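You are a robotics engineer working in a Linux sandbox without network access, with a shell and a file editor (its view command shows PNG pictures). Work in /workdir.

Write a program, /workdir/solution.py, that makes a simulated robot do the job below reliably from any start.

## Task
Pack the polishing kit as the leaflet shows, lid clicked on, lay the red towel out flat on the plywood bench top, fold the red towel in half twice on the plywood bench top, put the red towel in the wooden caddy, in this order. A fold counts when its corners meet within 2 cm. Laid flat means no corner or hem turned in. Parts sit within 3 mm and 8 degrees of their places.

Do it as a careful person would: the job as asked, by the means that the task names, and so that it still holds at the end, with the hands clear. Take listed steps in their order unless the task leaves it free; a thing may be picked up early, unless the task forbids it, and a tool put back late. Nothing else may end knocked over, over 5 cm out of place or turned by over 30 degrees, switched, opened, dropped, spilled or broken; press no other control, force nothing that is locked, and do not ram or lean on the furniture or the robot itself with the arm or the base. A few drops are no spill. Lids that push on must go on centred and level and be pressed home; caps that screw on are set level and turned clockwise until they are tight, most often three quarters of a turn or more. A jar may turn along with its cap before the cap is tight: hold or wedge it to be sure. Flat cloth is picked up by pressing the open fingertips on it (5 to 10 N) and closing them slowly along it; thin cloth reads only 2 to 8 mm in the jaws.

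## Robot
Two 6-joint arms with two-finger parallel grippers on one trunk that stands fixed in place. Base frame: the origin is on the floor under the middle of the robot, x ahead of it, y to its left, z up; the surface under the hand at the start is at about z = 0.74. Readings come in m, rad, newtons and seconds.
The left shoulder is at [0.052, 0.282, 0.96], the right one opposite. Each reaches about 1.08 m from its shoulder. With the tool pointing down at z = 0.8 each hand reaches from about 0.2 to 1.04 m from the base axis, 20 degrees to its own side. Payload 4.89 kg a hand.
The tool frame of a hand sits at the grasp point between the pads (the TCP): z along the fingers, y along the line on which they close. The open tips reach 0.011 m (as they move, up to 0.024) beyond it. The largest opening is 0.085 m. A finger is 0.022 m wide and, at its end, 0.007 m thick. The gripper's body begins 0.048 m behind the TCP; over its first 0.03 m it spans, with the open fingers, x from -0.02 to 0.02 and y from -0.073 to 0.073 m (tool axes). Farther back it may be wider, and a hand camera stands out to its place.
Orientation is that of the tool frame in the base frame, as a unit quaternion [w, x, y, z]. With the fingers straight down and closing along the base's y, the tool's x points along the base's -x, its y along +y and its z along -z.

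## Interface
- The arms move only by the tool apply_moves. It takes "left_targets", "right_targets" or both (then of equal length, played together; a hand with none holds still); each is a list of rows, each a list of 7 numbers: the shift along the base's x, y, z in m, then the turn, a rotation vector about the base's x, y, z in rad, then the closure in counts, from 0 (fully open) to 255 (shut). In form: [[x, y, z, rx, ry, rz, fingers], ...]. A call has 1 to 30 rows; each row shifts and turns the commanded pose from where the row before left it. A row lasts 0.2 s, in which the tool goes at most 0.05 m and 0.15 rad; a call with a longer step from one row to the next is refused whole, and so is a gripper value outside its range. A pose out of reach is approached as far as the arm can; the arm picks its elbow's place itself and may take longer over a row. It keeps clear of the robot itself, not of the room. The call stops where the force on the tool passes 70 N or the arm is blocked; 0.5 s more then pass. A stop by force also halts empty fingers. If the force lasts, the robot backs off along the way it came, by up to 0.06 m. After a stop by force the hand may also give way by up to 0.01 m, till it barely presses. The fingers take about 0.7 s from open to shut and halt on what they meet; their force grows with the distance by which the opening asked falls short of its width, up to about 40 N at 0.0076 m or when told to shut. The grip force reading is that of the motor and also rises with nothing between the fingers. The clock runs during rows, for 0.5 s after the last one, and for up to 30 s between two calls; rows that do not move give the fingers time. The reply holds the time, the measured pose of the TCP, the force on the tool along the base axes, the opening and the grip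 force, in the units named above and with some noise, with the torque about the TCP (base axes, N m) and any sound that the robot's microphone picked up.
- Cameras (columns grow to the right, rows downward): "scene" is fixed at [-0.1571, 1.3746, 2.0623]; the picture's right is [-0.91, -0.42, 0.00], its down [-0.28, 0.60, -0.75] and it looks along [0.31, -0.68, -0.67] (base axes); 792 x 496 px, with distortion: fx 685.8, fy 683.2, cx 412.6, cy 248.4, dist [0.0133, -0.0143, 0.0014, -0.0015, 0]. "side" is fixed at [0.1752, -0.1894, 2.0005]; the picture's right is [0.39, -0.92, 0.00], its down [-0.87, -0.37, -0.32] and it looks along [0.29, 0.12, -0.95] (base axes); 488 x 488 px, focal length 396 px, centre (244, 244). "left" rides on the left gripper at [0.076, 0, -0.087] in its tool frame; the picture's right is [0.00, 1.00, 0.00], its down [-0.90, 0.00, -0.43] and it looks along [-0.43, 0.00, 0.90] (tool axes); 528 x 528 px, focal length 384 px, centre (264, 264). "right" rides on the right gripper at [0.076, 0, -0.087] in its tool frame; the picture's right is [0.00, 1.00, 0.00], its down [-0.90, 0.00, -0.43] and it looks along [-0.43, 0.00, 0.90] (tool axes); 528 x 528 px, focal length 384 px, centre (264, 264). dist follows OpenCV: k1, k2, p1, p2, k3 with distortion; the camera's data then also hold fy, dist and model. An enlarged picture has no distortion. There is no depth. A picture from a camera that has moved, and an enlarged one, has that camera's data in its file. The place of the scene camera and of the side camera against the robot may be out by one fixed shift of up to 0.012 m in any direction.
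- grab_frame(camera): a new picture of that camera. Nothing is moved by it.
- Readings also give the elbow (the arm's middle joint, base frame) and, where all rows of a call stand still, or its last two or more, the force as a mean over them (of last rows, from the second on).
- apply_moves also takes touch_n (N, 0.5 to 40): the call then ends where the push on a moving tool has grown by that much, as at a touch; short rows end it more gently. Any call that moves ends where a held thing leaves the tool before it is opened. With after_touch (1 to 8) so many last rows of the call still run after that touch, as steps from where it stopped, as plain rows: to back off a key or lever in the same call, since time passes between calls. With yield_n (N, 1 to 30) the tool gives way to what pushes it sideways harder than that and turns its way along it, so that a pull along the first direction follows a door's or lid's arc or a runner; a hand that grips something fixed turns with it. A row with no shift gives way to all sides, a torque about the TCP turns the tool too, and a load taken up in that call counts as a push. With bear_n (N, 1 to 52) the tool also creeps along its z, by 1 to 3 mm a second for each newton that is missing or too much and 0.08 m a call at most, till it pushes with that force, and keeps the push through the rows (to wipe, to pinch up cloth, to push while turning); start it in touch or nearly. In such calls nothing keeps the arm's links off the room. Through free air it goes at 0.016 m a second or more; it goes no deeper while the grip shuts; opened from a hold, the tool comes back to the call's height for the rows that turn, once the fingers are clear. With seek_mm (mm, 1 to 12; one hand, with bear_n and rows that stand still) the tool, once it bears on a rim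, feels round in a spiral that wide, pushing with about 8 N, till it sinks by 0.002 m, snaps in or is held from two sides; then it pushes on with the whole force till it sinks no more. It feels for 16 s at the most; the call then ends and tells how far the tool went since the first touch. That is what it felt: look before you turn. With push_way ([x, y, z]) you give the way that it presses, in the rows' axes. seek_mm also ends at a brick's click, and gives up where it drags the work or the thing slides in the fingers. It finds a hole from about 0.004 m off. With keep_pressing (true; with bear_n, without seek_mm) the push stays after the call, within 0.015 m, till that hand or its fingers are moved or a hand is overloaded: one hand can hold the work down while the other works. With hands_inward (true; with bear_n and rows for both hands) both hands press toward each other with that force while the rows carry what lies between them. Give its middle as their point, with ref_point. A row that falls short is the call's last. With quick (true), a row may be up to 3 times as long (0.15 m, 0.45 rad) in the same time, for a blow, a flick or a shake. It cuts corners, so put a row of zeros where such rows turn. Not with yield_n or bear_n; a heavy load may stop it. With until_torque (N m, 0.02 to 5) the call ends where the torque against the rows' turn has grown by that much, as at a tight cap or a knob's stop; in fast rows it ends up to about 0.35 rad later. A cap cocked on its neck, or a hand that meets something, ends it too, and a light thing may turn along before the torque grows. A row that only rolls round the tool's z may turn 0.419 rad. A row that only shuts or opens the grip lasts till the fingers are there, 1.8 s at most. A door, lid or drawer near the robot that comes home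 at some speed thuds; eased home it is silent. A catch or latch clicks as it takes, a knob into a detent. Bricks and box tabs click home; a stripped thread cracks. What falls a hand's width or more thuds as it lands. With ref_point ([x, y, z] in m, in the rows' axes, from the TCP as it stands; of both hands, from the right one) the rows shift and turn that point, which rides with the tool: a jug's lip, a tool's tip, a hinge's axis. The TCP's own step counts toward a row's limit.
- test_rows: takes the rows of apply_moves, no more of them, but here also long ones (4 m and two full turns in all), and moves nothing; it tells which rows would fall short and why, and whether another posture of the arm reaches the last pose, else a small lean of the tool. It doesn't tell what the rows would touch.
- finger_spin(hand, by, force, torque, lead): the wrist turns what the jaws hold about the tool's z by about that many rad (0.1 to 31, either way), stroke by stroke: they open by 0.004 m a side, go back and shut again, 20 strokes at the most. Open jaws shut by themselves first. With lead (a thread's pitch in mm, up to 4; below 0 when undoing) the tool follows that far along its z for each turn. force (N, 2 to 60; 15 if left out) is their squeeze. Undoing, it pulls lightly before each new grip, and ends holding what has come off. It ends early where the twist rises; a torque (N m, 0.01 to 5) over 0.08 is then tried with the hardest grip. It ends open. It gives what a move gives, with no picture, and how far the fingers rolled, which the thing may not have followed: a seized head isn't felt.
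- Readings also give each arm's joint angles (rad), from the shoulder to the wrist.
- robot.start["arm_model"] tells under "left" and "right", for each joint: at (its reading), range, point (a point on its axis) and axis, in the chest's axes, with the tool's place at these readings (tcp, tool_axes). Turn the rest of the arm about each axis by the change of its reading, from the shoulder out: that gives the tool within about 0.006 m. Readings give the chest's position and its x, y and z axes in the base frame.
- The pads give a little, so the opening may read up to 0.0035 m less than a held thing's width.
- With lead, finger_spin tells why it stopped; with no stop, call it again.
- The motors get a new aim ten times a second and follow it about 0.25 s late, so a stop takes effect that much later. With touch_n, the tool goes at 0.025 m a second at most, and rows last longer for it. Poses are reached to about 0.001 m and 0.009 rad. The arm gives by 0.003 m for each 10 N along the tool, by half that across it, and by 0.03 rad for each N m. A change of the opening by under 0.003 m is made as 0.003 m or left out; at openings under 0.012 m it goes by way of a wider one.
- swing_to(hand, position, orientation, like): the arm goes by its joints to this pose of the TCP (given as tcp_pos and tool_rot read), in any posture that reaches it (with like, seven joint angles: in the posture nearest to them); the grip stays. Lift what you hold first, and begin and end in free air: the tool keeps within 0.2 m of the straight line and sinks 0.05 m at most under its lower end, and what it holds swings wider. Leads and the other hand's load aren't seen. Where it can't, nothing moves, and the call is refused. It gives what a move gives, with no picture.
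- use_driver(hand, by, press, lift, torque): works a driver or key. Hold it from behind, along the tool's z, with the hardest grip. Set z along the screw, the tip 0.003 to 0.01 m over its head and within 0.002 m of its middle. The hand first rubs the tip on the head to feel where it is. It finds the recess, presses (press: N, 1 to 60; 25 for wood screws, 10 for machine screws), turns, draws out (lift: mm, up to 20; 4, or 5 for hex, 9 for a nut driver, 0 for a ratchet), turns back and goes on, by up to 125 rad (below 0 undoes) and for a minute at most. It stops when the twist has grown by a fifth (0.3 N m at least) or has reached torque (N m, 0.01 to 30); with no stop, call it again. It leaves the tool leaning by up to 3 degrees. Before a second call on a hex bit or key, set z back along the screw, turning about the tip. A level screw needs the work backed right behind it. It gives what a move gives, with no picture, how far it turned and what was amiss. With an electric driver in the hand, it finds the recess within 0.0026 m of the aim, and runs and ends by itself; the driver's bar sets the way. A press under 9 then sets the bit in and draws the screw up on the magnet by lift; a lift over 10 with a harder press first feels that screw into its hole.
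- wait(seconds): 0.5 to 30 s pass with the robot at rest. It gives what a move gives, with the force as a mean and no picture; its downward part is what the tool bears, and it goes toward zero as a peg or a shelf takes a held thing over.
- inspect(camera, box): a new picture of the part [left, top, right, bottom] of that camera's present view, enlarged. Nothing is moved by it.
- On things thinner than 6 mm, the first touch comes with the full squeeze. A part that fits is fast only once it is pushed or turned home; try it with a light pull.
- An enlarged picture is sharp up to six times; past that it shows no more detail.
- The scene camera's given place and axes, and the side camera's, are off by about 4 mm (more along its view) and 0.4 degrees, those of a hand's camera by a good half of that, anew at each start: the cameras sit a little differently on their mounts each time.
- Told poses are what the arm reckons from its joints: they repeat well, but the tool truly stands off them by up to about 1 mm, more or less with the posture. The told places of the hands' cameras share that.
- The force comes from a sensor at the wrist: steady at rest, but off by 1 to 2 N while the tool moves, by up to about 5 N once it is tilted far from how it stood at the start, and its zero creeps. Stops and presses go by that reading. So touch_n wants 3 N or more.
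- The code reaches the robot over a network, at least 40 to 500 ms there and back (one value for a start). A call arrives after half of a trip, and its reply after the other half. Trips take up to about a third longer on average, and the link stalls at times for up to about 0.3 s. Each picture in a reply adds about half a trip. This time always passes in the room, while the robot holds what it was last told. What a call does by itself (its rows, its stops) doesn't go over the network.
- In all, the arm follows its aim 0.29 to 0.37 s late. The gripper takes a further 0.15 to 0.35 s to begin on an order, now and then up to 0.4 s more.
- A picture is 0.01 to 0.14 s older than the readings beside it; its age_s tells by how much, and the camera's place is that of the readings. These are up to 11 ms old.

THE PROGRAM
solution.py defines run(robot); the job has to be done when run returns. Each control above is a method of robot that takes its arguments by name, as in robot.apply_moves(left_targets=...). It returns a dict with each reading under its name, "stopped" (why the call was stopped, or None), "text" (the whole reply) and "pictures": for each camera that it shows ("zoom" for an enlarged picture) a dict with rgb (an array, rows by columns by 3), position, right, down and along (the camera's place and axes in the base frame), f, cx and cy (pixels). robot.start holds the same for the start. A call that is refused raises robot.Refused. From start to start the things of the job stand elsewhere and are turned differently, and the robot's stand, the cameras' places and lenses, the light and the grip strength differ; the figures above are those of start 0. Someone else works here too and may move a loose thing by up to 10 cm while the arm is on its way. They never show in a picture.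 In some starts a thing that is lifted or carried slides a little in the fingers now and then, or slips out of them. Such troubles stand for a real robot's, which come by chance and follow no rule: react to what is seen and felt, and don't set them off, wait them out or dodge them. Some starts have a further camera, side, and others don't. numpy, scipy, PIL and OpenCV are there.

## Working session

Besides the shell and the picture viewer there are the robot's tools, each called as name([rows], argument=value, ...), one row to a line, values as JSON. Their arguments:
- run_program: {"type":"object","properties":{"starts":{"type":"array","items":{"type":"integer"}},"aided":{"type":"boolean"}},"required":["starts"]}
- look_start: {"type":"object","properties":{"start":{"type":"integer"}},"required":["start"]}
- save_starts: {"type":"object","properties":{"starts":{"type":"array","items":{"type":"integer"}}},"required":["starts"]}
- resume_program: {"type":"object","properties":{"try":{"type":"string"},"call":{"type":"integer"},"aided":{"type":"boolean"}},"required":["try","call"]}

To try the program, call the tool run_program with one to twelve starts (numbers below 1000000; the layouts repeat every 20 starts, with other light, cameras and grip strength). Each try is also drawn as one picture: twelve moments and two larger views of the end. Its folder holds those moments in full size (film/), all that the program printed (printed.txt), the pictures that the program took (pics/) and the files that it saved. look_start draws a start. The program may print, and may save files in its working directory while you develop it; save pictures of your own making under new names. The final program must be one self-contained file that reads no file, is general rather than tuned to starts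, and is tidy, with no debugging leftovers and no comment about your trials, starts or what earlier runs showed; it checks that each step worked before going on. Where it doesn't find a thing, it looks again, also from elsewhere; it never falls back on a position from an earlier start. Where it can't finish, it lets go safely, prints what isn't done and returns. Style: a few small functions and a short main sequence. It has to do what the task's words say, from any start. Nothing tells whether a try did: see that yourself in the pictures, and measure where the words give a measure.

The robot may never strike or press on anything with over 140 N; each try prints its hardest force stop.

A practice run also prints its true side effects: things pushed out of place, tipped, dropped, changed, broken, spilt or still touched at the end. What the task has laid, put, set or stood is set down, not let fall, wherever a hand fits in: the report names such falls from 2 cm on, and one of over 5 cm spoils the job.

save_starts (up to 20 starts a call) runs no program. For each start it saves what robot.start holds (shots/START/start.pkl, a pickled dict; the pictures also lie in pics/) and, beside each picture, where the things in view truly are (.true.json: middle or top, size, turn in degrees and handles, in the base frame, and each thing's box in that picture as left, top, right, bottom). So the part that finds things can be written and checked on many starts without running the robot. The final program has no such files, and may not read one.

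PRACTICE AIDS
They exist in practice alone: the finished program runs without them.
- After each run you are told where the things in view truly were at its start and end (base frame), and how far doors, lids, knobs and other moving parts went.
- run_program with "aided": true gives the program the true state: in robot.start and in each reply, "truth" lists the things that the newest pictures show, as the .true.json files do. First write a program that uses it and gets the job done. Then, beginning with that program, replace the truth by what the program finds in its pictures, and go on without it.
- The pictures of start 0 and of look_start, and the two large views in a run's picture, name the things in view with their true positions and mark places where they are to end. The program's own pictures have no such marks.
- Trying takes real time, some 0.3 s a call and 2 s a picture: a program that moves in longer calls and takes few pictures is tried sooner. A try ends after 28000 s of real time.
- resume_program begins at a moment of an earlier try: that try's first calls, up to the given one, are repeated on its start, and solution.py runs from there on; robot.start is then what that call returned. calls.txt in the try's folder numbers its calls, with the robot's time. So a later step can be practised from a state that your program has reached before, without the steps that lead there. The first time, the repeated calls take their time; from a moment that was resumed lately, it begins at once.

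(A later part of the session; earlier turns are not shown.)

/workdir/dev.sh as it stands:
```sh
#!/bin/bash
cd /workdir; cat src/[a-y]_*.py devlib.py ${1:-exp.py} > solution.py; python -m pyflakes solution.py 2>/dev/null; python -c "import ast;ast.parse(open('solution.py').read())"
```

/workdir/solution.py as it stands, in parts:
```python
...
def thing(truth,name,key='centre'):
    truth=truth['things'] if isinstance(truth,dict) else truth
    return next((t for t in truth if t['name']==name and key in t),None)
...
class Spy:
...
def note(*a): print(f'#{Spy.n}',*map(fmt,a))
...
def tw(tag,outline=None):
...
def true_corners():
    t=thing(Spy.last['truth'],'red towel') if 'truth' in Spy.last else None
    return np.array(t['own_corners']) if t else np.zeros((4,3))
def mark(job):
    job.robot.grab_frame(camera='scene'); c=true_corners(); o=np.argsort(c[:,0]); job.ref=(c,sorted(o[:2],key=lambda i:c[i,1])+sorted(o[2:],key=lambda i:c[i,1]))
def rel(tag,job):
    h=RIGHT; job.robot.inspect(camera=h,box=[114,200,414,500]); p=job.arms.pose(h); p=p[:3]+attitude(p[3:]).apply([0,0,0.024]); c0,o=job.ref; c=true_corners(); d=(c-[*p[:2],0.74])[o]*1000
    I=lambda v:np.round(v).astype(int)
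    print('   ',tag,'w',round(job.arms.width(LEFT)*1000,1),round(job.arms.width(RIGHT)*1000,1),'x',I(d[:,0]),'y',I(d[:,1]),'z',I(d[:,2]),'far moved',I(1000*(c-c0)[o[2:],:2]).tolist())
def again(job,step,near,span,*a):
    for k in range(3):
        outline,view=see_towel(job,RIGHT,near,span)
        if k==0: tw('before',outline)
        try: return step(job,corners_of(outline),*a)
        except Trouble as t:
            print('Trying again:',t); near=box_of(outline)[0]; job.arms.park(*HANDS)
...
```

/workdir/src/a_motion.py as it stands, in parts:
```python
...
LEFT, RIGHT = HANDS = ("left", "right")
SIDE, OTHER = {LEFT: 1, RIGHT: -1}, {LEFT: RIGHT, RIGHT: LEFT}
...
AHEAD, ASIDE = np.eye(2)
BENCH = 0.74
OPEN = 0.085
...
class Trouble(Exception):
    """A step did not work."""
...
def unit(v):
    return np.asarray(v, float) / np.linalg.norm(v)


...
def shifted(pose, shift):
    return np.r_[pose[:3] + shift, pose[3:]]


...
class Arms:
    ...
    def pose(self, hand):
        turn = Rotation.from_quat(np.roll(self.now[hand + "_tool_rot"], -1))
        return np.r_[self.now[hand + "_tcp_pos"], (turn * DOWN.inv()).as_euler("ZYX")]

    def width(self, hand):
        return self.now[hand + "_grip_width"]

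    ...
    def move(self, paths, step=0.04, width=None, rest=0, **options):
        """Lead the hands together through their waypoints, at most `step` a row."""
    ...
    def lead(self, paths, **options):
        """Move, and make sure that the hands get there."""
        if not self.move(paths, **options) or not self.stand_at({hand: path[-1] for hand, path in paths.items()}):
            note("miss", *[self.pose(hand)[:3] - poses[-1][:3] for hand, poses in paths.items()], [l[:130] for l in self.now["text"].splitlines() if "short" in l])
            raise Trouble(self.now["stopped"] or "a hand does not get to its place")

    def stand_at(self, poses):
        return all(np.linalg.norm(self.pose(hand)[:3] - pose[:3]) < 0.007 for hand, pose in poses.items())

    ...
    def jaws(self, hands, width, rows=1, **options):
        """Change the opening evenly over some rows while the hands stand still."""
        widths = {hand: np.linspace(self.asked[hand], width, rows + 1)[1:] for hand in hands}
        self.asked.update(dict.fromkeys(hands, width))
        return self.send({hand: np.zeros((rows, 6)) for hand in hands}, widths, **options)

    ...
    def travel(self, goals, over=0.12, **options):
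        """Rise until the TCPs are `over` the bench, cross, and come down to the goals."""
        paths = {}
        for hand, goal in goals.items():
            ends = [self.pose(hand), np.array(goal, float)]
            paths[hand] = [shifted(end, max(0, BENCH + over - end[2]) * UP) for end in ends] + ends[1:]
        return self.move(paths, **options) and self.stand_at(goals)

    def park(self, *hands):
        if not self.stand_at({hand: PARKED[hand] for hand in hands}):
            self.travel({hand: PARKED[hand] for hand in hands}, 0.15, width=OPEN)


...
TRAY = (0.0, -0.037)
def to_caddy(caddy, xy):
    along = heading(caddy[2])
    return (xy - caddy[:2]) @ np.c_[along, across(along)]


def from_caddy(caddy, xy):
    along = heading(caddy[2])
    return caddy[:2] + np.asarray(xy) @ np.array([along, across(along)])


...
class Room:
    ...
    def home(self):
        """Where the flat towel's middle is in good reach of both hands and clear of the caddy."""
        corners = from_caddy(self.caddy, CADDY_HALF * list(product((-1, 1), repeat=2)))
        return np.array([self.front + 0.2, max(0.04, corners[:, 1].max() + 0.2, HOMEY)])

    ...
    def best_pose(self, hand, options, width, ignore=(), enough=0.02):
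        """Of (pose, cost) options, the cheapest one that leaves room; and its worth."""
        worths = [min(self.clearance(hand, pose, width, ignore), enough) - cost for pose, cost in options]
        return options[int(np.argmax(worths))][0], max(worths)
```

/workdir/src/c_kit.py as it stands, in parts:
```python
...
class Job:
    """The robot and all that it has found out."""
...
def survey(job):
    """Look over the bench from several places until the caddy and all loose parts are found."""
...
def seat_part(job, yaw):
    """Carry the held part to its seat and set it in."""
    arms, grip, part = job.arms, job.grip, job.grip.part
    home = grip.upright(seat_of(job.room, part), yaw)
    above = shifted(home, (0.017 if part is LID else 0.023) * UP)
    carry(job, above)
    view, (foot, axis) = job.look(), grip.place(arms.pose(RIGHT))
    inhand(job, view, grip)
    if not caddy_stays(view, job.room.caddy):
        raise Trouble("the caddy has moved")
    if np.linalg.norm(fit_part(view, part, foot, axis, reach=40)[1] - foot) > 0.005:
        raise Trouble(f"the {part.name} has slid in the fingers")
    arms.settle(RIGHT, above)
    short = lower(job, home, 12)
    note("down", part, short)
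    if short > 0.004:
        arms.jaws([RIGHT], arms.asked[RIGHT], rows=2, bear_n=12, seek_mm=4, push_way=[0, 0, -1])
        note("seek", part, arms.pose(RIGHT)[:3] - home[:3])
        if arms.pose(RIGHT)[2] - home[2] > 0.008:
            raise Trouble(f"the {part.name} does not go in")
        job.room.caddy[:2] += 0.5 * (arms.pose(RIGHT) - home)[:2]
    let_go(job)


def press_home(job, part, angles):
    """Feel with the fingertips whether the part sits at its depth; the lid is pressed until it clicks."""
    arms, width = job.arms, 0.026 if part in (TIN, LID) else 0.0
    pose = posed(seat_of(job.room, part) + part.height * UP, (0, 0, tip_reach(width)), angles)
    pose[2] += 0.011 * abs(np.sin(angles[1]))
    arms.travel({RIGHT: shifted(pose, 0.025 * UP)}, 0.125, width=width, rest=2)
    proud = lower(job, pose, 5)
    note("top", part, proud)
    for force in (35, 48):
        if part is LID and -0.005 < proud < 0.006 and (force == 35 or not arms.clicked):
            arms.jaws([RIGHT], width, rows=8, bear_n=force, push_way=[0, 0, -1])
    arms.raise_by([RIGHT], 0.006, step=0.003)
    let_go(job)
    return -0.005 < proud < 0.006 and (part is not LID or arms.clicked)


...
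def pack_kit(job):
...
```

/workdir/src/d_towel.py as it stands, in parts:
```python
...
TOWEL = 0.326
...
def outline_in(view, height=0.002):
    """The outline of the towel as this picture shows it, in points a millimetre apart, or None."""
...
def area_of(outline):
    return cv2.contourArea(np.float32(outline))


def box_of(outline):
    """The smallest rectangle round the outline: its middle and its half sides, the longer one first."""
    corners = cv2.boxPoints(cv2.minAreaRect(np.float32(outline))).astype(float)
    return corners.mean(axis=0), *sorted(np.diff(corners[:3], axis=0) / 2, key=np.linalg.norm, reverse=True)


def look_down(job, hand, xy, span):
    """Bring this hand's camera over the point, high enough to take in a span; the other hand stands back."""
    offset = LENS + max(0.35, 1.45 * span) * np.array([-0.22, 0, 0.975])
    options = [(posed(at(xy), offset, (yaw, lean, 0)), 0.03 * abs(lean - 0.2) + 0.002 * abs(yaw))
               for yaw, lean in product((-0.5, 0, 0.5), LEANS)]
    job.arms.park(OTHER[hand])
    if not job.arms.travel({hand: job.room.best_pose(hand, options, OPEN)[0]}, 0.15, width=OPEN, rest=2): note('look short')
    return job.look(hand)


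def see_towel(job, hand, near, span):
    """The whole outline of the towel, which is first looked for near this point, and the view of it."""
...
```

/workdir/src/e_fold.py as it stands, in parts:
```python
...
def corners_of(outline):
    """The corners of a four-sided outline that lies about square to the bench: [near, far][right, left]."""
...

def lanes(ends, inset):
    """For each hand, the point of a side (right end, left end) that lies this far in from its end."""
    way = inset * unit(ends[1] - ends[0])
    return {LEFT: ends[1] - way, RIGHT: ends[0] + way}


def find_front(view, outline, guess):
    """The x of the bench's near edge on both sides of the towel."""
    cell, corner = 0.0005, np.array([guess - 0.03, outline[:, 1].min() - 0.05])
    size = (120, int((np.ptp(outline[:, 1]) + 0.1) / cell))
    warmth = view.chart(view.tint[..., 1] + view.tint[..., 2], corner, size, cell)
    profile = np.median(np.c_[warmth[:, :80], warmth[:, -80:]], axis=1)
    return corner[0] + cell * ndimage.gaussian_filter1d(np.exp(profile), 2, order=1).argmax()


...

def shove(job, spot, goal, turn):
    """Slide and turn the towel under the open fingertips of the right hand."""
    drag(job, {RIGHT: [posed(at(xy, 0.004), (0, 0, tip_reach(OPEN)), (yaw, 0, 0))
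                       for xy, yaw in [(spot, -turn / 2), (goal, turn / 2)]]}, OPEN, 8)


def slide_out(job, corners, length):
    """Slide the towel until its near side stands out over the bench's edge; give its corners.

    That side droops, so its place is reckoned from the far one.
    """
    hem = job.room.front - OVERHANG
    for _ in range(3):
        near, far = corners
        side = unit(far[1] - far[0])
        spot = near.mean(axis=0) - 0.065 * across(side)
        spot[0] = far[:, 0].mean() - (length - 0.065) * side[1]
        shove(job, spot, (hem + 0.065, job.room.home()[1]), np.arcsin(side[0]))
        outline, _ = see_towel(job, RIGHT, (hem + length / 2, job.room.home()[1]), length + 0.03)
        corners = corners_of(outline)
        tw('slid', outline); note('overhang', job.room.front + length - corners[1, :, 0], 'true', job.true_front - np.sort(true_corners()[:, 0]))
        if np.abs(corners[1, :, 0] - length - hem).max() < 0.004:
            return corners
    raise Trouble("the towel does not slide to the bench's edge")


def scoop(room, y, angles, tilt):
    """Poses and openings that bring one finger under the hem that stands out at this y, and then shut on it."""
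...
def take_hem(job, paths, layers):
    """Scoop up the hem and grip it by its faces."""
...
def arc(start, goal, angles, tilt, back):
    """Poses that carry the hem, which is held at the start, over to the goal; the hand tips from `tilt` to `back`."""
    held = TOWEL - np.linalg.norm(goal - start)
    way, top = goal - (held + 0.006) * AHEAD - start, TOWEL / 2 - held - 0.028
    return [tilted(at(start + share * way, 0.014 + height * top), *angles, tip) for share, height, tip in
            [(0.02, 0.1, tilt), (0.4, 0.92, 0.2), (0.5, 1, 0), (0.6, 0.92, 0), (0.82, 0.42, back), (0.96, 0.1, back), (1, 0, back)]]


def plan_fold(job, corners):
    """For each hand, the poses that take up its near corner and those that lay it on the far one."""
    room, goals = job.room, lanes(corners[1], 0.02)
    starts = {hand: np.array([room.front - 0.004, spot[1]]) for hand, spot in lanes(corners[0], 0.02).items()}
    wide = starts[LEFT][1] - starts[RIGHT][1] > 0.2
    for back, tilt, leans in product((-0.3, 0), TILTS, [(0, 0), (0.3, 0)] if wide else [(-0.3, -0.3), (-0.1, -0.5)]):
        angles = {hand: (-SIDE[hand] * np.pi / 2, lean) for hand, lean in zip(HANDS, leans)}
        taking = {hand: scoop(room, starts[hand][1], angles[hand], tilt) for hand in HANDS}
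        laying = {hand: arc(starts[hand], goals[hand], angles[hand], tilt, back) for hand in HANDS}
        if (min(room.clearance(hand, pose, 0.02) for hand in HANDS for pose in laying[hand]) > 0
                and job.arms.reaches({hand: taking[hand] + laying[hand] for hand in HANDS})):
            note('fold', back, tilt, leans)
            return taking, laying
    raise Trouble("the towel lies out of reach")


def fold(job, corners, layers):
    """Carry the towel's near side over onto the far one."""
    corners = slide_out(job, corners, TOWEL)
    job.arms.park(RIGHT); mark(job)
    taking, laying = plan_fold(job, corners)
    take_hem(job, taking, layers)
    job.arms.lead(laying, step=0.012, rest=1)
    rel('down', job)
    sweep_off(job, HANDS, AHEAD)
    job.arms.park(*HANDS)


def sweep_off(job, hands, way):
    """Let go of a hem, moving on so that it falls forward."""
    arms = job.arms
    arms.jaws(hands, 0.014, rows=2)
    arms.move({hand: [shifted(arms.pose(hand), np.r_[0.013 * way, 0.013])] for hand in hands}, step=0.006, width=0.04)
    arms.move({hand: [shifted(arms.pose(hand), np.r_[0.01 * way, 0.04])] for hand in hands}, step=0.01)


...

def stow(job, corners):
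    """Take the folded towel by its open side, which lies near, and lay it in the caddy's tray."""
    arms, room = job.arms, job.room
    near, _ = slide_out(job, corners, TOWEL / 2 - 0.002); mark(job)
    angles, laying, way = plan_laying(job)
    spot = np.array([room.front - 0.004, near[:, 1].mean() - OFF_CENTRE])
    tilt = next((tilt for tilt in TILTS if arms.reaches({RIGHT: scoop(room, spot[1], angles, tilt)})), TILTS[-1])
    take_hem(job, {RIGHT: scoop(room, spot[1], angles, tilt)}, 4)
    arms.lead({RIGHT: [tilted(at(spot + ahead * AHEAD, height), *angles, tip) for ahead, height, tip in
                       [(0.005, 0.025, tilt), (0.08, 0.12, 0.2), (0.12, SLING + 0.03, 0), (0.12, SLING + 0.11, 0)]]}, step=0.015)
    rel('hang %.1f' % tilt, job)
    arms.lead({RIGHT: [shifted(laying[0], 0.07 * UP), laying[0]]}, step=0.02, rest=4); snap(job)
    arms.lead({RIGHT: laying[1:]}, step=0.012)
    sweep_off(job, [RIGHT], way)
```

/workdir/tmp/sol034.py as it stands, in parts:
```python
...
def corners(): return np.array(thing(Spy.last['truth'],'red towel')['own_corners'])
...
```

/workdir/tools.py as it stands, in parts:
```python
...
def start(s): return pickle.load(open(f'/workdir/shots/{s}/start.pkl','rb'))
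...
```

run_program(starts=[5,6,9,29], aided=true)

```text
start 5: the program ran to its end; ended at 346 s after 159 calls; force stops 0; side effects: none; picture: runs/045_start5/film.png
truly, at the start (base frame, m): wooden caddy middle [0.76, -0.482, 0.755], turned 88.0 degrees; wax tin middle [0.897, -0.293, 0.755], turned 105.0 degrees; round waxing brush middle [0.717, -0.243, 0.776], turned -179.0 degrees; phial of polish middle [0.826, -0.1, 0.776], turned -154.0 degrees; carnauba stick middle [0.705, -0.17, 0.765], turned -142.0 degrees; tin lid middle [0.851, -0.202, 0.745], turned -47.0 degrees; red towel middle [0.768, 0.096, 0.744], its own corners [[0.722, 0.077, 0.742], [0.589, -0.05, 0.741], [0.777, 0.136, 0.742], [0.955, 0.231, 0.741]], 68% lying open; plywood bench top top [0.89, -0.135, 0.74], turned -90.0 degrees; wooden caddy top [0.797, -0.483, 0.745], turned 88.0 degrees
truly, at the end (base frame, m): wooden caddy middle [0.76, -0.482, 0.755], turned 88.0 degrees; wax tin middle [0.897, -0.293, 0.755], turned 105.0 degrees; round waxing brush middle [0.717, -0.243, 0.776], turned -179.0 degrees; phial of polish middle [0.826, -0.1, 0.776], turned -154.0 degrees; carnauba stick middle [0.705, -0.17, 0.765], turned -142.0 degrees; tin lid middle [0.851, -0.202, 0.745], turned -47.0 degrees; red towel middle [0.797, -0.488, 0.751], its own corners [[0.861, -0.573, 0.749], [0.856, -0.584, 0.748], [0.868, -0.582, 0.746], [0.865, -0.568, 0.752]], 26% lying open; plywood bench top top [0.89, -0.135, 0.74], turned -90.0 degrees; wooden caddy top [0.797, -0.483, 0.745], turned 88.0 degrees; leaflet middle [1.088, -0.279, 0.873], turned -89.0 degrees
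#13 spread open 0.680 top 25 box 436x216 fill 0.729 area 0.649 GAP 80 [[-55, -59]]
#25 spread open 0.420 top 31 box 406x199 fill 0.495 area 0.378 diag 227 446
#34 spread open 1.000 top 9 box 327x322 fill 0.952 area 0.946 diag 465 459
#39 front [-1.5]
#43 before open 1.000 top 9 box 326x324 fill 0.954 area 0.951 diag 465 459
#50 slid open 1.000 top 6 box 330x326 fill 0.954 area 0.969 diag 463 462
#50 overhang [12.2 17.3] true [ 0.02  0.01 -0.31 -0.32]
#57 slid open 0.990 top 6 box 329x325 fill 0.950 area 0.960 diag 461 460
#57 overhang [18.3 22.6] true [ 0.02  0.02 -0.3  -0.31]
#60 fold 0 1.000 (0, 0)
    shut w 2.0 1.6 x [-10 -13 315 310] y [-24 303 -19 307] z [10 13  1  1] far moved [[0, 0], [0, 1]]
    down w 2.0 1.6 x [ 0 -7 26 22] y [-24 296 -24 302] z [26 31  1  1] far moved [[1, 0], [2, 0]]
#76 FOLD1 open 0.510 top 15 box 331x162 fill 0.950 area 0.480 GAP 12 [[-12, -1], [-4, -6]]
#83 before open 0.510 top 15 box 331x162 fill 0.947 area 0.482 GAP 12 [[2, -12], [5, -5]]
#90 slid open 0.510 top 15 box 338x165 fill 0.935 area 0.491 GAP 12 [[1, -12], [4, -5]]
#90 overhang [18.2 18. ] true [ 0.02  0.01 -0.31 -0.31]
#97 slid open 0.510 top 15 box 336x164 fill 0.941 area 0.490 GAP 12 [[2, -12], [3, -5]]
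#97 overhang [21.8 20.7] true [ 0.02  0.02 -0.31 -0.31]
#100 fold 0 1.000 (-0.3, -0.3)
    shut w 2.8 2.8 x [-11 -13 312 311] y [135 140 119 131] z [13 13  3  1] far moved [[-1, -1], [0, -1]]
    down w 2.8 2.8 x [ 3  2 34 32] y [140 145 135 147] z [26 31  4  1] far moved [[4, 1], [4, 1]]
#116 FOLD2 open 0.260 top 26 box 170x165 fill 0.933 area 0.249 GAP 12 [[2, -12], [-4, -8], [-4, -5]]
#124 before open 0.270 top 26 box 169x167 fill 0.951 area 0.254 GAP 12 [[-1, 12], [5, 8], [5, 5]]
#131 slid open 0.250 top 25 box 167x164 fill 0.932 area 0.242 GAP 12 [[-3, 12], [-2, 8], [-2, 5]]
#131 overhang [23.6 26.6] true [23. 22. 22. 20.]
#138 slid open 0.260 top 25 box 167x165 fill 0.936 area 0.244 GAP 11 [[-2, 11], [1, 8], [1, 5]]
#138 overhang [22.  23.9] true [24. 22. 21. 21.]
#140 stow 0.012 [-0.05 -1.  ] [-52.4  -0.    0. ]
    shut w 85.2 4.4 x [-22 -23 -17 -17] y [-65 -53 -61 -58] z [4 6 9 7] far moved [[-1, 0], [-1, 0]]
    hang 1.0 w 85.2 4.0 x [-40 -17 -10 -13] y [-50 -51 -60 -56] z [264 272 266 267] far moved [[126, 0], [123, 1]]
      hang [[53, -18, 205], [48, -26, 210], [47, -44, 202], [58, -13, 204]]
#159 TRAY open 0.260 top 30 box 177x174 fill 0.915 area 0.267 GAP 18 [[-12, -2], [-7, 9], [-3, 14]]
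[-0.088, -0.109]

start 6: the program ran to its end; ended at 344 s after 156 calls; force stops 0; side effects: none; picture: runs/045_start6/film.png
truly, at the start (base frame, m): wooden caddy middle [0.752, -0.422, 0.755], turned 88.0 degrees; wax tin middle [0.884, -0.216, 0.755], turned -97.0 degrees; round waxing brush middle [0.691, -0.214, 0.776], turned 116.0 degrees; phial of polish middle [0.752, -0.241, 0.776], turned -125.0 degrees; carnauba stick middle [0.701, -0.108, 0.765], turned 82.0 degrees; tin lid middle [0.851, -0.098, 0.745], turned 179.0 degrees; red towel middle [0.776, 0.108, 0.744], its own corners [[0.745, 0.07, 0.742], [0.684, -0.102, 0.745], [0.766, 0.148, 0.742], [0.882, 0.313, 0.741]], 68% lying open; plywood bench top top [0.89, -0.085, 0.74], turned -90.0 degrees; wooden caddy top [0.789, -0.424, 0.745], turned 88.0 degrees
truly, at the end (base frame, m): wooden caddy middle [0.752, -0.422, 0.755], turned 88.0 degrees; wax tin middle [0.884, -0.216, 0.755], turned -97.0 degrees; round waxing brush middle [0.691, -0.214, 0.776], turned 116.0 degrees; phial of polish middle [0.752, -0.241, 0.776], turned -125.0 degrees; carnauba stick middle [0.701, -0.108, 0.765], turned 82.0 degrees; tin lid middle [0.851, -0.098, 0.745], turned 179.0 degrees; red towel middle [0.792, -0.424, 0.751], its own corners [[0.863, -0.5, 0.75], [0.863, -0.515, 0.747], [0.867, -0.512, 0.746], [0.863, -0.5, 0.752]], 26% lying open; plywood bench top top [0.89, -0.085, 0.74], turned -90.0 degrees; wooden caddy top [0.789, -0.424, 0.745], turned 88.0 degrees; leaflet middle [1.057, -0.285, 0.873], turned -95.0 degrees
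#13 spread open 0.680 top 25 box 440x219 fill 0.729 area 0.665 GAP 80 [[-21, -78]]
#25 spread open 0.420 top 31 box 385x213 fill 0.496 area 0.384 diag 234 437
#34 spread open 0.970 top 15 box 330x324 fill 0.932 area 0.940 diag 465 450
#43 spread open 1.000 top 4 box 326x325 fill 0.969 area 0.972 diag 462 463
#48 front [-1.5]
#52 before open 1.000 top 4 box 324x323 fill 0.971 area 0.958 diag 462 463
#59 slid open 1.000 top 4 box 327x326 fill 0.961 area 0.966 diag 461 463
#59 overhang [17.4 16.4] true [ 0.02  0.02 -0.31 -0.31]
#66 slid open 0.990 top 5 box 327x325 fill 0.959 area 0.961 diag 459 461
#66 overhang [20.8 21.1] true [ 0.02  0.02 -0.31 -0.31]
#69 fold 0 1.000 (0, 0)
    shut w 1.9 1.9 x [-13 -14 311 310] y [-22 302 -23 306] z [13 13  1  1] far moved [[0, -1], [-1, 1]]
    down w 1.5 1.9 x [ 0  0 28 24] y [-22 298 -22 306] z [30 29  1  1] far moved [[3, 0], [-1, 1]]
#85 FOLD1 open 0.510 top 12 box 329x161 fill 0.966 area 0.481 GAP 7 [[-4, -1], [1, -7]]
#92 before open 0.510 top 12 box 329x161 fill 0.962 area 0.480 GAP 7 [[2, -4], [7, 0]]
#99 slid open 0.520 top 12 box 332x164 fill 0.948 area 0.487 GAP 6 [[1, -3], [6, 0]]
#99 overhang [18.3 18. ] true [ 0.02  0.01 -0.31 -0.31]
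#102 fold -0.300 0.900 (-0.1, -0.5)
    shut w 2.5 2.8 x [-11  -7 313 312] y [139 139 130 134] z [13 11  2  1] far moved [[-2, 1], [-2, 2]]
    down w 2.5 2.5 x [ 4  3 24 22] y [141 141 142 145] z [26 19  2  1] far moved [[-1, 4], [-2, 4]]
#118 look short
#119 FOLD2 open 0.270 top 22 box 201x174 fill 0.816 area 0.271 GAP 11 [[2, -3], [-9, -4], [-6, -4]]
#128 before open 0.270 top 22 box 167x167 fill 0.964 area 0.256 GAP 11 [[-1, 4], [11, 4], [8, 4]]
#135 slid open 0.250 top 22 box 167x157 fill 0.950 area 0.237 GAP 6 [[-1, 4], [5, 4], [2, 4]]
#135 overhang [22.6 23. ] true [23. 22. 20. 17.]
#137 stow 0.012 [-0.03 -1.  ] [-32.4  -0.    0. ]
    shut w 85.3 4.0 x [-22 -23 -13 -11] y [-64 -61 -63 -63] z [ 2  3 13  6] far moved [[2, 0], [1, 0]]
    hang 1.0 w 85.3 4.0 x [-15 -13  10  -5] y [-65 -62 -63 -64] z [268 272 266 260] far moved [[145, 1], [127, 0]]
      hang [[60, -18, 194], [58, -24, 206], [61, -28, 204], [63, 5, 204]]
#156 TRAY open 0.260 top 29 box 174x174 fill 0.912 area 0.261 GAP 15 [[-4, -3], [-4, 12], [-4, 12]]
[-0.08, -0.115]

start 9: the program ran to its end; ended at 392 s after 167 calls; force stops 0; side effects: none; picture: runs/045_start9/film.png
truly, at the start (base frame, m): wooden caddy middle [0.824, -0.503, 0.755], turned 8.0 degrees; wax tin middle [0.898, -0.139, 0.755], turned 18.0 degrees; round waxing brush middle [0.986, -0.274, 0.776], turned -80.0 degrees; phial of polish middle [0.831, -0.218, 0.776], turned -137.0 degrees; carnauba stick middle [0.74, -0.26, 0.765], turned 18.0 degrees; tin lid middle [0.795, -0.093, 0.745], turned -3.0 degrees; red towel middle [0.753, 0.137, 0.744], its own corners [[0.709, 0.117, 0.742], [0.581, -0.015, 0.741], [0.761, 0.179, 0.742], [0.935, 0.28, 0.741]], 68% lying open; plywood bench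 top top [0.89, -0.085, 0.74], turned -90.0 degrees; wooden caddy top [0.829, -0.54, 0.745], turned 8.0 degrees
truly, at the end (base frame, m): wooden caddy middle [0.824, -0.503, 0.755], turned 8.0 degrees; wax tin middle [0.898, -0.139, 0.755], turned 18.0 degrees; round waxing brush middle [0.986, -0.274, 0.776], turned -80.0 degrees; phial of polish middle [0.831, -0.218, 0.776], turned -137.0 degrees; carnauba stick middle [0.74, -0.26, 0.765], turned 18.0 degrees; tin lid middle [0.795, -0.093, 0.745], turned -3.0 degrees; red towel middle [0.826, -0.547, 0.75], its own corners [[0.754, -0.631, 0.749], [0.75, -0.626, 0.746], [0.755, -0.631, 0.746], [0.758, -0.634, 0.751]], 26% lying open; plywood bench top top [0.89, -0.085, 0.74], turned -90.0 degrees; wooden caddy top [0.829, -0.54, 0.745], turned 8.0 degrees
#17 spread open 0.680 top 25 box 438x217 fill 0.728 area 0.655 GAP 80 [[-52, -62]]
#29 spread open 0.420 top 35 box 373x212 fill 0.514 area 0.384 diag 242 426
#38 spread open 0.990 top 14 box 326x324 fill 0.944 area 0.941 diag 464 451
#47 spread open 1.000 top 7 box 326x325 fill 0.966 area 0.966 diag 461 465
#52 front [-2.5]
#56 before open 1.000 top 7 box 326x325 fill 0.972 area 0.973 diag 461 465
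#63 slid open 1.000 top 5 box 331x327 fill 0.957 area 0.980 diag 460 463
#63 overhang [17.8 16.4] true [ 0.02  0.02 -0.31 -0.31]
#70 slid open 0.980 top 5 box 330x326 fill 0.956 area 0.970 diag 456 463
#70 overhang [19.9 21.2] true [ 0.02  0.02 -0.3  -0.3 ]
#73 fold 0 1.000 (0, 0)
    shut w 2.1 1.6 x [-12 -15 311 310] y [-22 301 -20 308] z [12 15  1  1] far moved [[0, 0], [0, 0]]
    down w 1.6 1.6 x [ 0 -1 23 28] y [-21 299 -22 306] z [28 31  1  1] far moved [[0, 0], [6, 0]]
#89 FOLD1 open 0.500 top 13 box 332x161 fill 0.967 area 0.489 GAP 8 [[-7, -2], [-2, -8]]
#96 before open 0.510 top 13 box 333x162 fill 0.961 area 0.488 GAP 8 [[3, -8], [7, -2]]
#103 slid open 0.500 top 13 box 336x163 fill 0.957 area 0.494 GAP 7 [[3, -7], [5, -3]]
#103 overhang [18.5 16.8] true [ 0.02  0.02 -0.3  -0.31]
#110 slid open 0.500 top 13 box 335x163 fill 0.950 area 0.491 GAP 7 [[3, -7], [2, -2]]
#110 overhang [19.3 19.7] true [ 0.02  0.02 -0.3  -0.3 ]
#113 fold -0.300 0.900 (-0.1, -0.5)
    shut w 2.3 3.6 x [-12 -16 309 306] y [137 139 132 139] z [15 16  2  1] far moved [[-2, 0], [-2, 0]]
    down w 2.3 3.1 x [ 5  6 26 23] y [141 143 135 143] z [26 32  2  1] far moved [[3, -1], [3, 0]]
#129 look short
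#130 FOLD2 open 0.250 top 29 box 182x175 fill 0.837 area 0.252 GAP 7 [[3, -7], [0, -2], [2, 0]]
#139 before open 0.260 top 28 box 171x166 fill 0.960 area 0.258 GAP 8 [[-3, 7], [0, 1], [-2, -1]]
#146 slid open 0.250 top 29 box 169x166 fill 0.929 area 0.247 GAP 9 [[1, -8], [-1, -7], [-3, -9]]
#146 overhang [21.8 23. ] true [26. 24. 23. 22.]
#148 stow 0.006 [-0.99 -0.16] [1.73 0.3  0.  ]
    shut w 85.3 3.9 x [-23 -23 -22 -25] y [-66 -63 -64 -57] z [13 10  1  4] far moved [[-6, 2], [-8, 1]]
    hang 1.0 w 85.3 3.9 x [-10 -12 -17 -15] y [-65 -62 -63 -56] z [273 271 267 272] far moved [[119, 2], [122, 1]]
      hang [[3, -69, 209], [-1, -65, 210], [-1, -72, 203], [5, -73, 210]]
#167 TRAY open 0.260 top 32 box 172x171 fill 0.926 area 0.258 GAP 11 [[5, -5], [4, -5], [8, -8]]
[-0.091, -0.113]

start 29: the program ran to its end; ended at 377 s after 163 calls; force stops 0; side effects: none; picture: runs/045_start29/film.png
truly, at the start (base frame, m): wooden caddy middle [0.824, -0.503, 0.755], turned 8.0 degrees; wax tin middle [0.898, -0.139, 0.755], turned 18.0 degrees; round waxing brush middle [0.986, -0.274, 0.776], turned -80.0 degrees; phial of polish middle [0.831, -0.218, 0.776], turned -137.0 degrees; carnauba stick middle [0.74, -0.26, 0.765], turned 18.0 degrees; tin lid middle [0.795, -0.093, 0.745], turned -3.0 degrees; red towel middle [0.753, 0.137, 0.744], its own corners [[0.709, 0.117, 0.742], [0.581, -0.015, 0.741], [0.761, 0.179, 0.742], [0.935, 0.28, 0.741]], 68% lying open; plywood bench top top [0.89, -0.085, 0.74], turned -90.0 degrees; wooden caddy top [0.829, -0.54, 0.745], turned 8.0 degrees
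truly, at the end (base frame, m): wooden caddy middle [0.824, -0.503, 0.755], turned 8.0 degrees; wax tin middle [0.898, -0.139, 0.755], turned 18.0 degrees; round waxing brush middle [0.986, -0.274, 0.776], turned -80.0 degrees; phial of polish middle [0.831, -0.218, 0.776], turned -137.0 degrees; carnauba stick middle [0.74, -0.26, 0.765], turned 18.0 degrees; tin lid middle [0.795, -0.093, 0.745], turned -3.0 degrees; red towel middle [0.822, -0.543, 0.75], its own corners [[0.755, -0.625, 0.75], [0.746, -0.628, 0.748], [0.747, -0.63, 0.746], [0.763, -0.631, 0.753]], 26% lying open; plywood bench top top [0.89, -0.085, 0.74], turned -90.0 degrees; wooden caddy top [0.829, -0.54, 0.745], turned 8.0 degrees; leaflet middle [1.124, -0.261, 0.873], turned -91.0 degrees
#13 spread open 0.680 top 25 box 439x217 fill 0.729 area 0.658 GAP 80 [[-52, -62]]
#25 spread open 0.410 top 32 box 412x193 fill 0.505 area 0.379 diag 219 447
#34 spread open 0.940 top 25 box 325x324 fill 0.914 area 0.908 diag 464 442
#43 spread open 1.000 top 4 box 327x324 fill 0.968 area 0.968 diag 459 464
#48 front [-0.5]
#52 before open 1.000 top 4 box 327x322 fill 0.965 area 0.960 diag 459 464
#59 slid open 1.000 top 3 box 329x327 fill 0.957 area 0.969 diag 460 465
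#59 overhang [19.  14.4] true [ 0.02  0.02 -0.31 -0.31]
#66 slid open 1.000 top 4 box 328x325 fill 0.958 area 0.962 diag 459 464
#66 overhang [23.1 19.4] true [ 0.02  0.02 -0.3  -0.31]
#69 fold 0 1.000 (0, 0)
    shut w 2.0 2.0 x [-14 -13 309 313] y [-26 298 -27 301] z [12 13  1  1] far moved [[-1, -1], [0, -1]]
    down w 1.6 1.6 x [ 2  5 29 30] y [-25 297 -25 303] z [30 29  1  2] far moved [[2, -1], [0, -1]]
#85 FOLD1 open 0.520 top 13 box 330x160 fill 0.969 area 0.482 GAP 7 [[-3, 0], [-5, -5]]
#92 before open 0.510 top 14 box 328x160 fill 0.961 area 0.478 GAP 8 [[1, -3], [5, -7]]
#99 slid open 0.510 top 14 box 334x163 fill 0.949 area 0.487 GAP 7 [[1, -3], [4, -6]]
#99 overhang [16.8 17.3] true [ 0.02  0.01 -0.31 -0.31]
#106 slid open 0.520 top 14 box 333x162 fill 0.950 area 0.485 GAP 8 [[0, -3], [4, -7]]
#106 overhang [19.5 20.9] true [ 0.02  0.02 -0.31 -0.31]
#109 fold -0.300 0.900 (-0.1, -0.5)
    shut w 2.4 2.4 x [-11 -13 309 309] y [131 137 125 129] z [14 15  3  1] far moved [[-3, -3], [-3, -2]]
    down w 2.4 2.7 x [ 4  4 28 27] y [132 138 134 138] z [27 31  3  1] far moved [[3, -3], [2, -2]]
#125 look short
#126 FOLD2 open 0.260 top 21 box 189x170 fill 0.855 area 0.260 GAP 5 [[1, -3], [-3, -5], [-4, 0]]
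#135 before open 0.260 top 22 box 167x165 fill 0.961 area 0.251 GAP 7 [[-1, 3], [4, 6], [5, -1]]
#142 slid open 0.250 top 22 box 166x159 fill 0.965 area 0.243 GAP 6 [[-1, 4], [3, 6], [3, -1]]
#142 overhang [21.7 24.3] true [23. 22. 19. 19.]
#144 stow 0.006 [-0.99 -0.14] [1.71 0.3  0.  ]
    shut w 84.8 4.0 x [-22 -22 -14 -14] y [-64 -61 -66 -60] z [ 3  6 18 16] far moved [[1, 1], [1, 0]]
    hang 1.0 w 84.8 4.0 x [12 13 48 25] y [-62 -61 -15 -53] z [265 268 238 263] far moved [[182, 52], [159, 7]]
      hang [[32, -56, 199], [23, -64, 205], [21, -67, 201], [51, -20, 176]]
#163 TRAY open 0.260 top 33 box 171x169 fill 0.934 area 0.256 GAP 17 [[-1, 2], [8, 5], [16, -1]]
[-0.087, -0.115]
```

```bash
cd /workdir
python - <<'E'
s=open('src/e_fold.py').read()
s=s.replace('''    way, top = goal - (held + 0.006) * AHEAD - start, TOWEL / 2 - held - 0.028
''','''    way, top = goal - (held + 0.001) * AHEAD - start, TOWEL / 2 - held - 0.024
''')
s=s.replace('''def plan_fold(job, corners):
    """For each hand, the poses that take up its near corner and those that lay it on the far one."""
    room, goals = job.room, lanes(corners[1], 0.02)
    starts = {hand: np.array([room.front - 0.004, spot[1]]) for hand, spot in lanes(corners[0], 0.02).items()}
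    wide = starts[LEFT][1] - starts[RIGHT][1] > 0.2
''','''def plan_fold(job, corners):
    """For each hand, the poses that take up its near corner and those that lay it on the far one."""
    room, (near, far) = job.room, corners
    apart = near[1, 1] - near[0, 1] - 0.04
    starts = {hand: np.array([room.front - 0.004, near[:, 1].mean() + SIDE[hand] * apart / 2]) for hand in HANDS}
    goals = {hand: far.mean(axis=0) + SIDE[hand] * apart / 2 * unit(far[1] - far[0]) for hand in HANDS}
    wide = apart > 0.2
''')
a=s.index('def lanes('); b=s.index('def find_front')
s=s[:a]+s[b:]
s=s.replace("shove(job, spot, (hem + 0.065, job.room.home()[1]), np.arcsin(side[0]))","shove(job, spot, (hem + 0.063, job.room.home()[1]), np.arcsin(side[0]))")
s=s.replace("job.true_front - np.sort(true_corners()[:, 0]))","(job.true_front - np.sort(true_corners()[:, 0])).clip(-0.1))")
a=s.index('def fold(job'); b=s.index('def sweep_off')
s=s[:a]+'''def fold(job, folds):
    """Carry the near side of the towel, which has so many folds as yet, over onto the far one."""
    taking, laying = plan_fold(job, slide_out(job, see_folded(job, folds), TOWEL))
    job.arms.park(RIGHT); mark(job)
    take_hem(job, taking, 2 ** folds)
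    job.arms.lead(laying, step=0.012, rest=1)
    rel('down', job)
    sweep_off(job, HANDS, AHEAD)
    job.arms.move({hand: [shifted(job.arms.pose(hand), [0, 0.06 * SIDE[hand], 0.05])] for hand in HANDS})
    job.arms.park(*HANDS)


def turn_towel(job, folds, angle):
    """Turn the folded towel on the bench."""
    shove(job, see_folded(job, folds).mean(axis=(0, 1)), job.room.home(), angle)


'''+s[b:]
s=s.replace('''def shove(job''','''def see_folded(job, folds):
    """The corners of the towel, which must lie as the neat rectangle that so many folds give."""
    size = TOWEL / np.array([(1, 1), (1, 2), (2, 2)][folds])
    outline, view = see_towel(job, RIGHT, job.room.home() - 0.02 * AHEAD, size[0] + 0.06)
    tw('FOLDS %d' % folds, outline)
    sides = 2 * np.linalg.norm(box_of(outline)[1:], axis=1)
    if np.abs(sides - size).max() > 0.025 or area_of(outline) < 0.88 * sides.prod():
        raise Trouble("the towel does not lie neatly")
    job.room.front = find_front(view, outline, job.room.front); note('front', np.array([job.room.front - job.true_front]))
    return corners_of(outline)


def shove(job''')
s=s.replace('''def stow(job, corners):''','''def stow(job):''')
s=s.replace('''    near, _ = slide_out(job, corners, TOWEL / 2 - 0.002); mark(job)
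''','''    near, _ = slide_out(job, see_folded(job, 2), TOWEL / 2 - 0.002); mark(job)
    survey(job)
''')
s=s.replace('''    take_hem(job, {RIGHT: scoop(room, spot[1], angles, tilt)}, 4)''','''    take_hem(job, {RIGHT: scoop(room, spot[1], angles, tilt)}, 4)''')
s+='''

def check_tray(job):
    """Make sure that the towel lies folded within the tray."""
    outline = outline_in(look_down(job, RIGHT, from_caddy(job.room.caddy, TRAY), 0.26), 0.008)
    tw('TRAY', outline); note(to_caddy(job.room.caddy, true_corners()[:, :2].mean(axis=0)))
    if outline is None or np.abs(to_caddy(job.room.caddy, outline) - TRAY).max() > 0.12:
        raise Trouble("the towel does not lie within the tray")
    if abs(area_of(outline) / TOWEL ** 2 - 0.26) > 0.03:
        raise Trouble("the towel has not stayed folded")
'''
open('src/e_fold.py','w').write(s)
s=open('src/a_motion.py').read()
s=s.replace('''        return self.move(paths, **options) and self.stand_at(goals)
''','''        there = self.move(paths, **options) and self.stand_at(goals)
        if not there: note("travel", [l[:150] for l in self.now["text"].splitlines() if "short" in l])
        return there
''')
open('src/a_motion.py','w').write(s)
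s=open('src/d_towel.py').read()
s=s.replace('''    if not job.arms.travel({hand: job.room.best_pose(hand, options, OPEN)[0]}, 0.15, width=OPEN, rest=2): note('look short')
''','''    job.arms.travel({hand: job.room.best_pose(hand, options, OPEN)[0]}, 0.15, width=OPEN, rest=2)
''')
open('src/d_towel.py','w').write(s)
E
cat > src/f_main.py <<'E'


# ---------------------------------------------------------------- the job

def persist(job, step, *details):
    """Do a step on the towel; after a mishap, let go and begin it again."""
    for tries_left in (2, 1, 0):
        try:
            return step(job, *details)
        except Trouble as trouble:
            if not tries_left:
                raise
            print("Trying again:", trouble)
            clear_hands(job)


def clear_hands(job):
    """Set down what the hands hold of the towel, and take them out of the way."""
    arms = job.arms
    holding = [hand for hand in HANDS if 0.0006 < arms.width(hand) < 0.012 and arms.asked[hand] == 0]
    if holding:
        arms.move({hand: [np.r_[max(arms.pose(hand)[0], job.room.front + 0.05), arms.pose(hand)[1], BENCH + 0.07,
                                arms.pose(hand)[3:]]] for hand in holding}, step=0.012, touch_n=8)
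        arms.jaws(holding, 0.04, rows=4)
    arms.park(*HANDS)


def main(robot):
    job = Job(robot); begin(job)
    steps = [("pack the kit", lambda: pack_kit(job)),
             ("lay the towel flat", lambda: persist(job, spread)),
             ("fold the towel", lambda: (persist(job, fold, 0), persist(job, turn_towel, 1, np.pi / 2))),
             ("fold it again", lambda: (persist(job, fold, 1), persist(job, turn_towel, 2, np.pi))),
             ("put it in the caddy", lambda: (persist(job, stow), check_tray(job)))]
    for done, (_, step) in enumerate(steps):
        try:
            step()
        except (Trouble, robot.Refused) as trouble:
            print(f"Stopped: {trouble}. Not done: " + "; ".join(name for name, _ in steps[done:]))
            break
    clear_hands(job)
E
cat > exp.py <<'E'
def begin(job):
    tr=job.robot.start.get('truth'); b=thing(tr,'plywood bench top','top') if tr else None
    job.true_front=b['top'][0]-0.35 if b else 0
def run(robot): main(Spy(robot))
E
sed -i 's/^    note("down", part, short)$/    if abs(short) > 0.003: note("down", part, short)/; s/^    note("top", part, proud)$/    if abs(proud) > 0.003: note("top", part, proud)/' src/c_kit.py
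./dev.sh; grep -n "def survey" -A3 solution.py | head
```

```text
566:def survey(job):
567-    """Look over the bench from several places until the caddy and all loose parts are found."""
568-    room, views = job.room, []
569-    room.caddy, room.places, room.towel = None, {}, []
```

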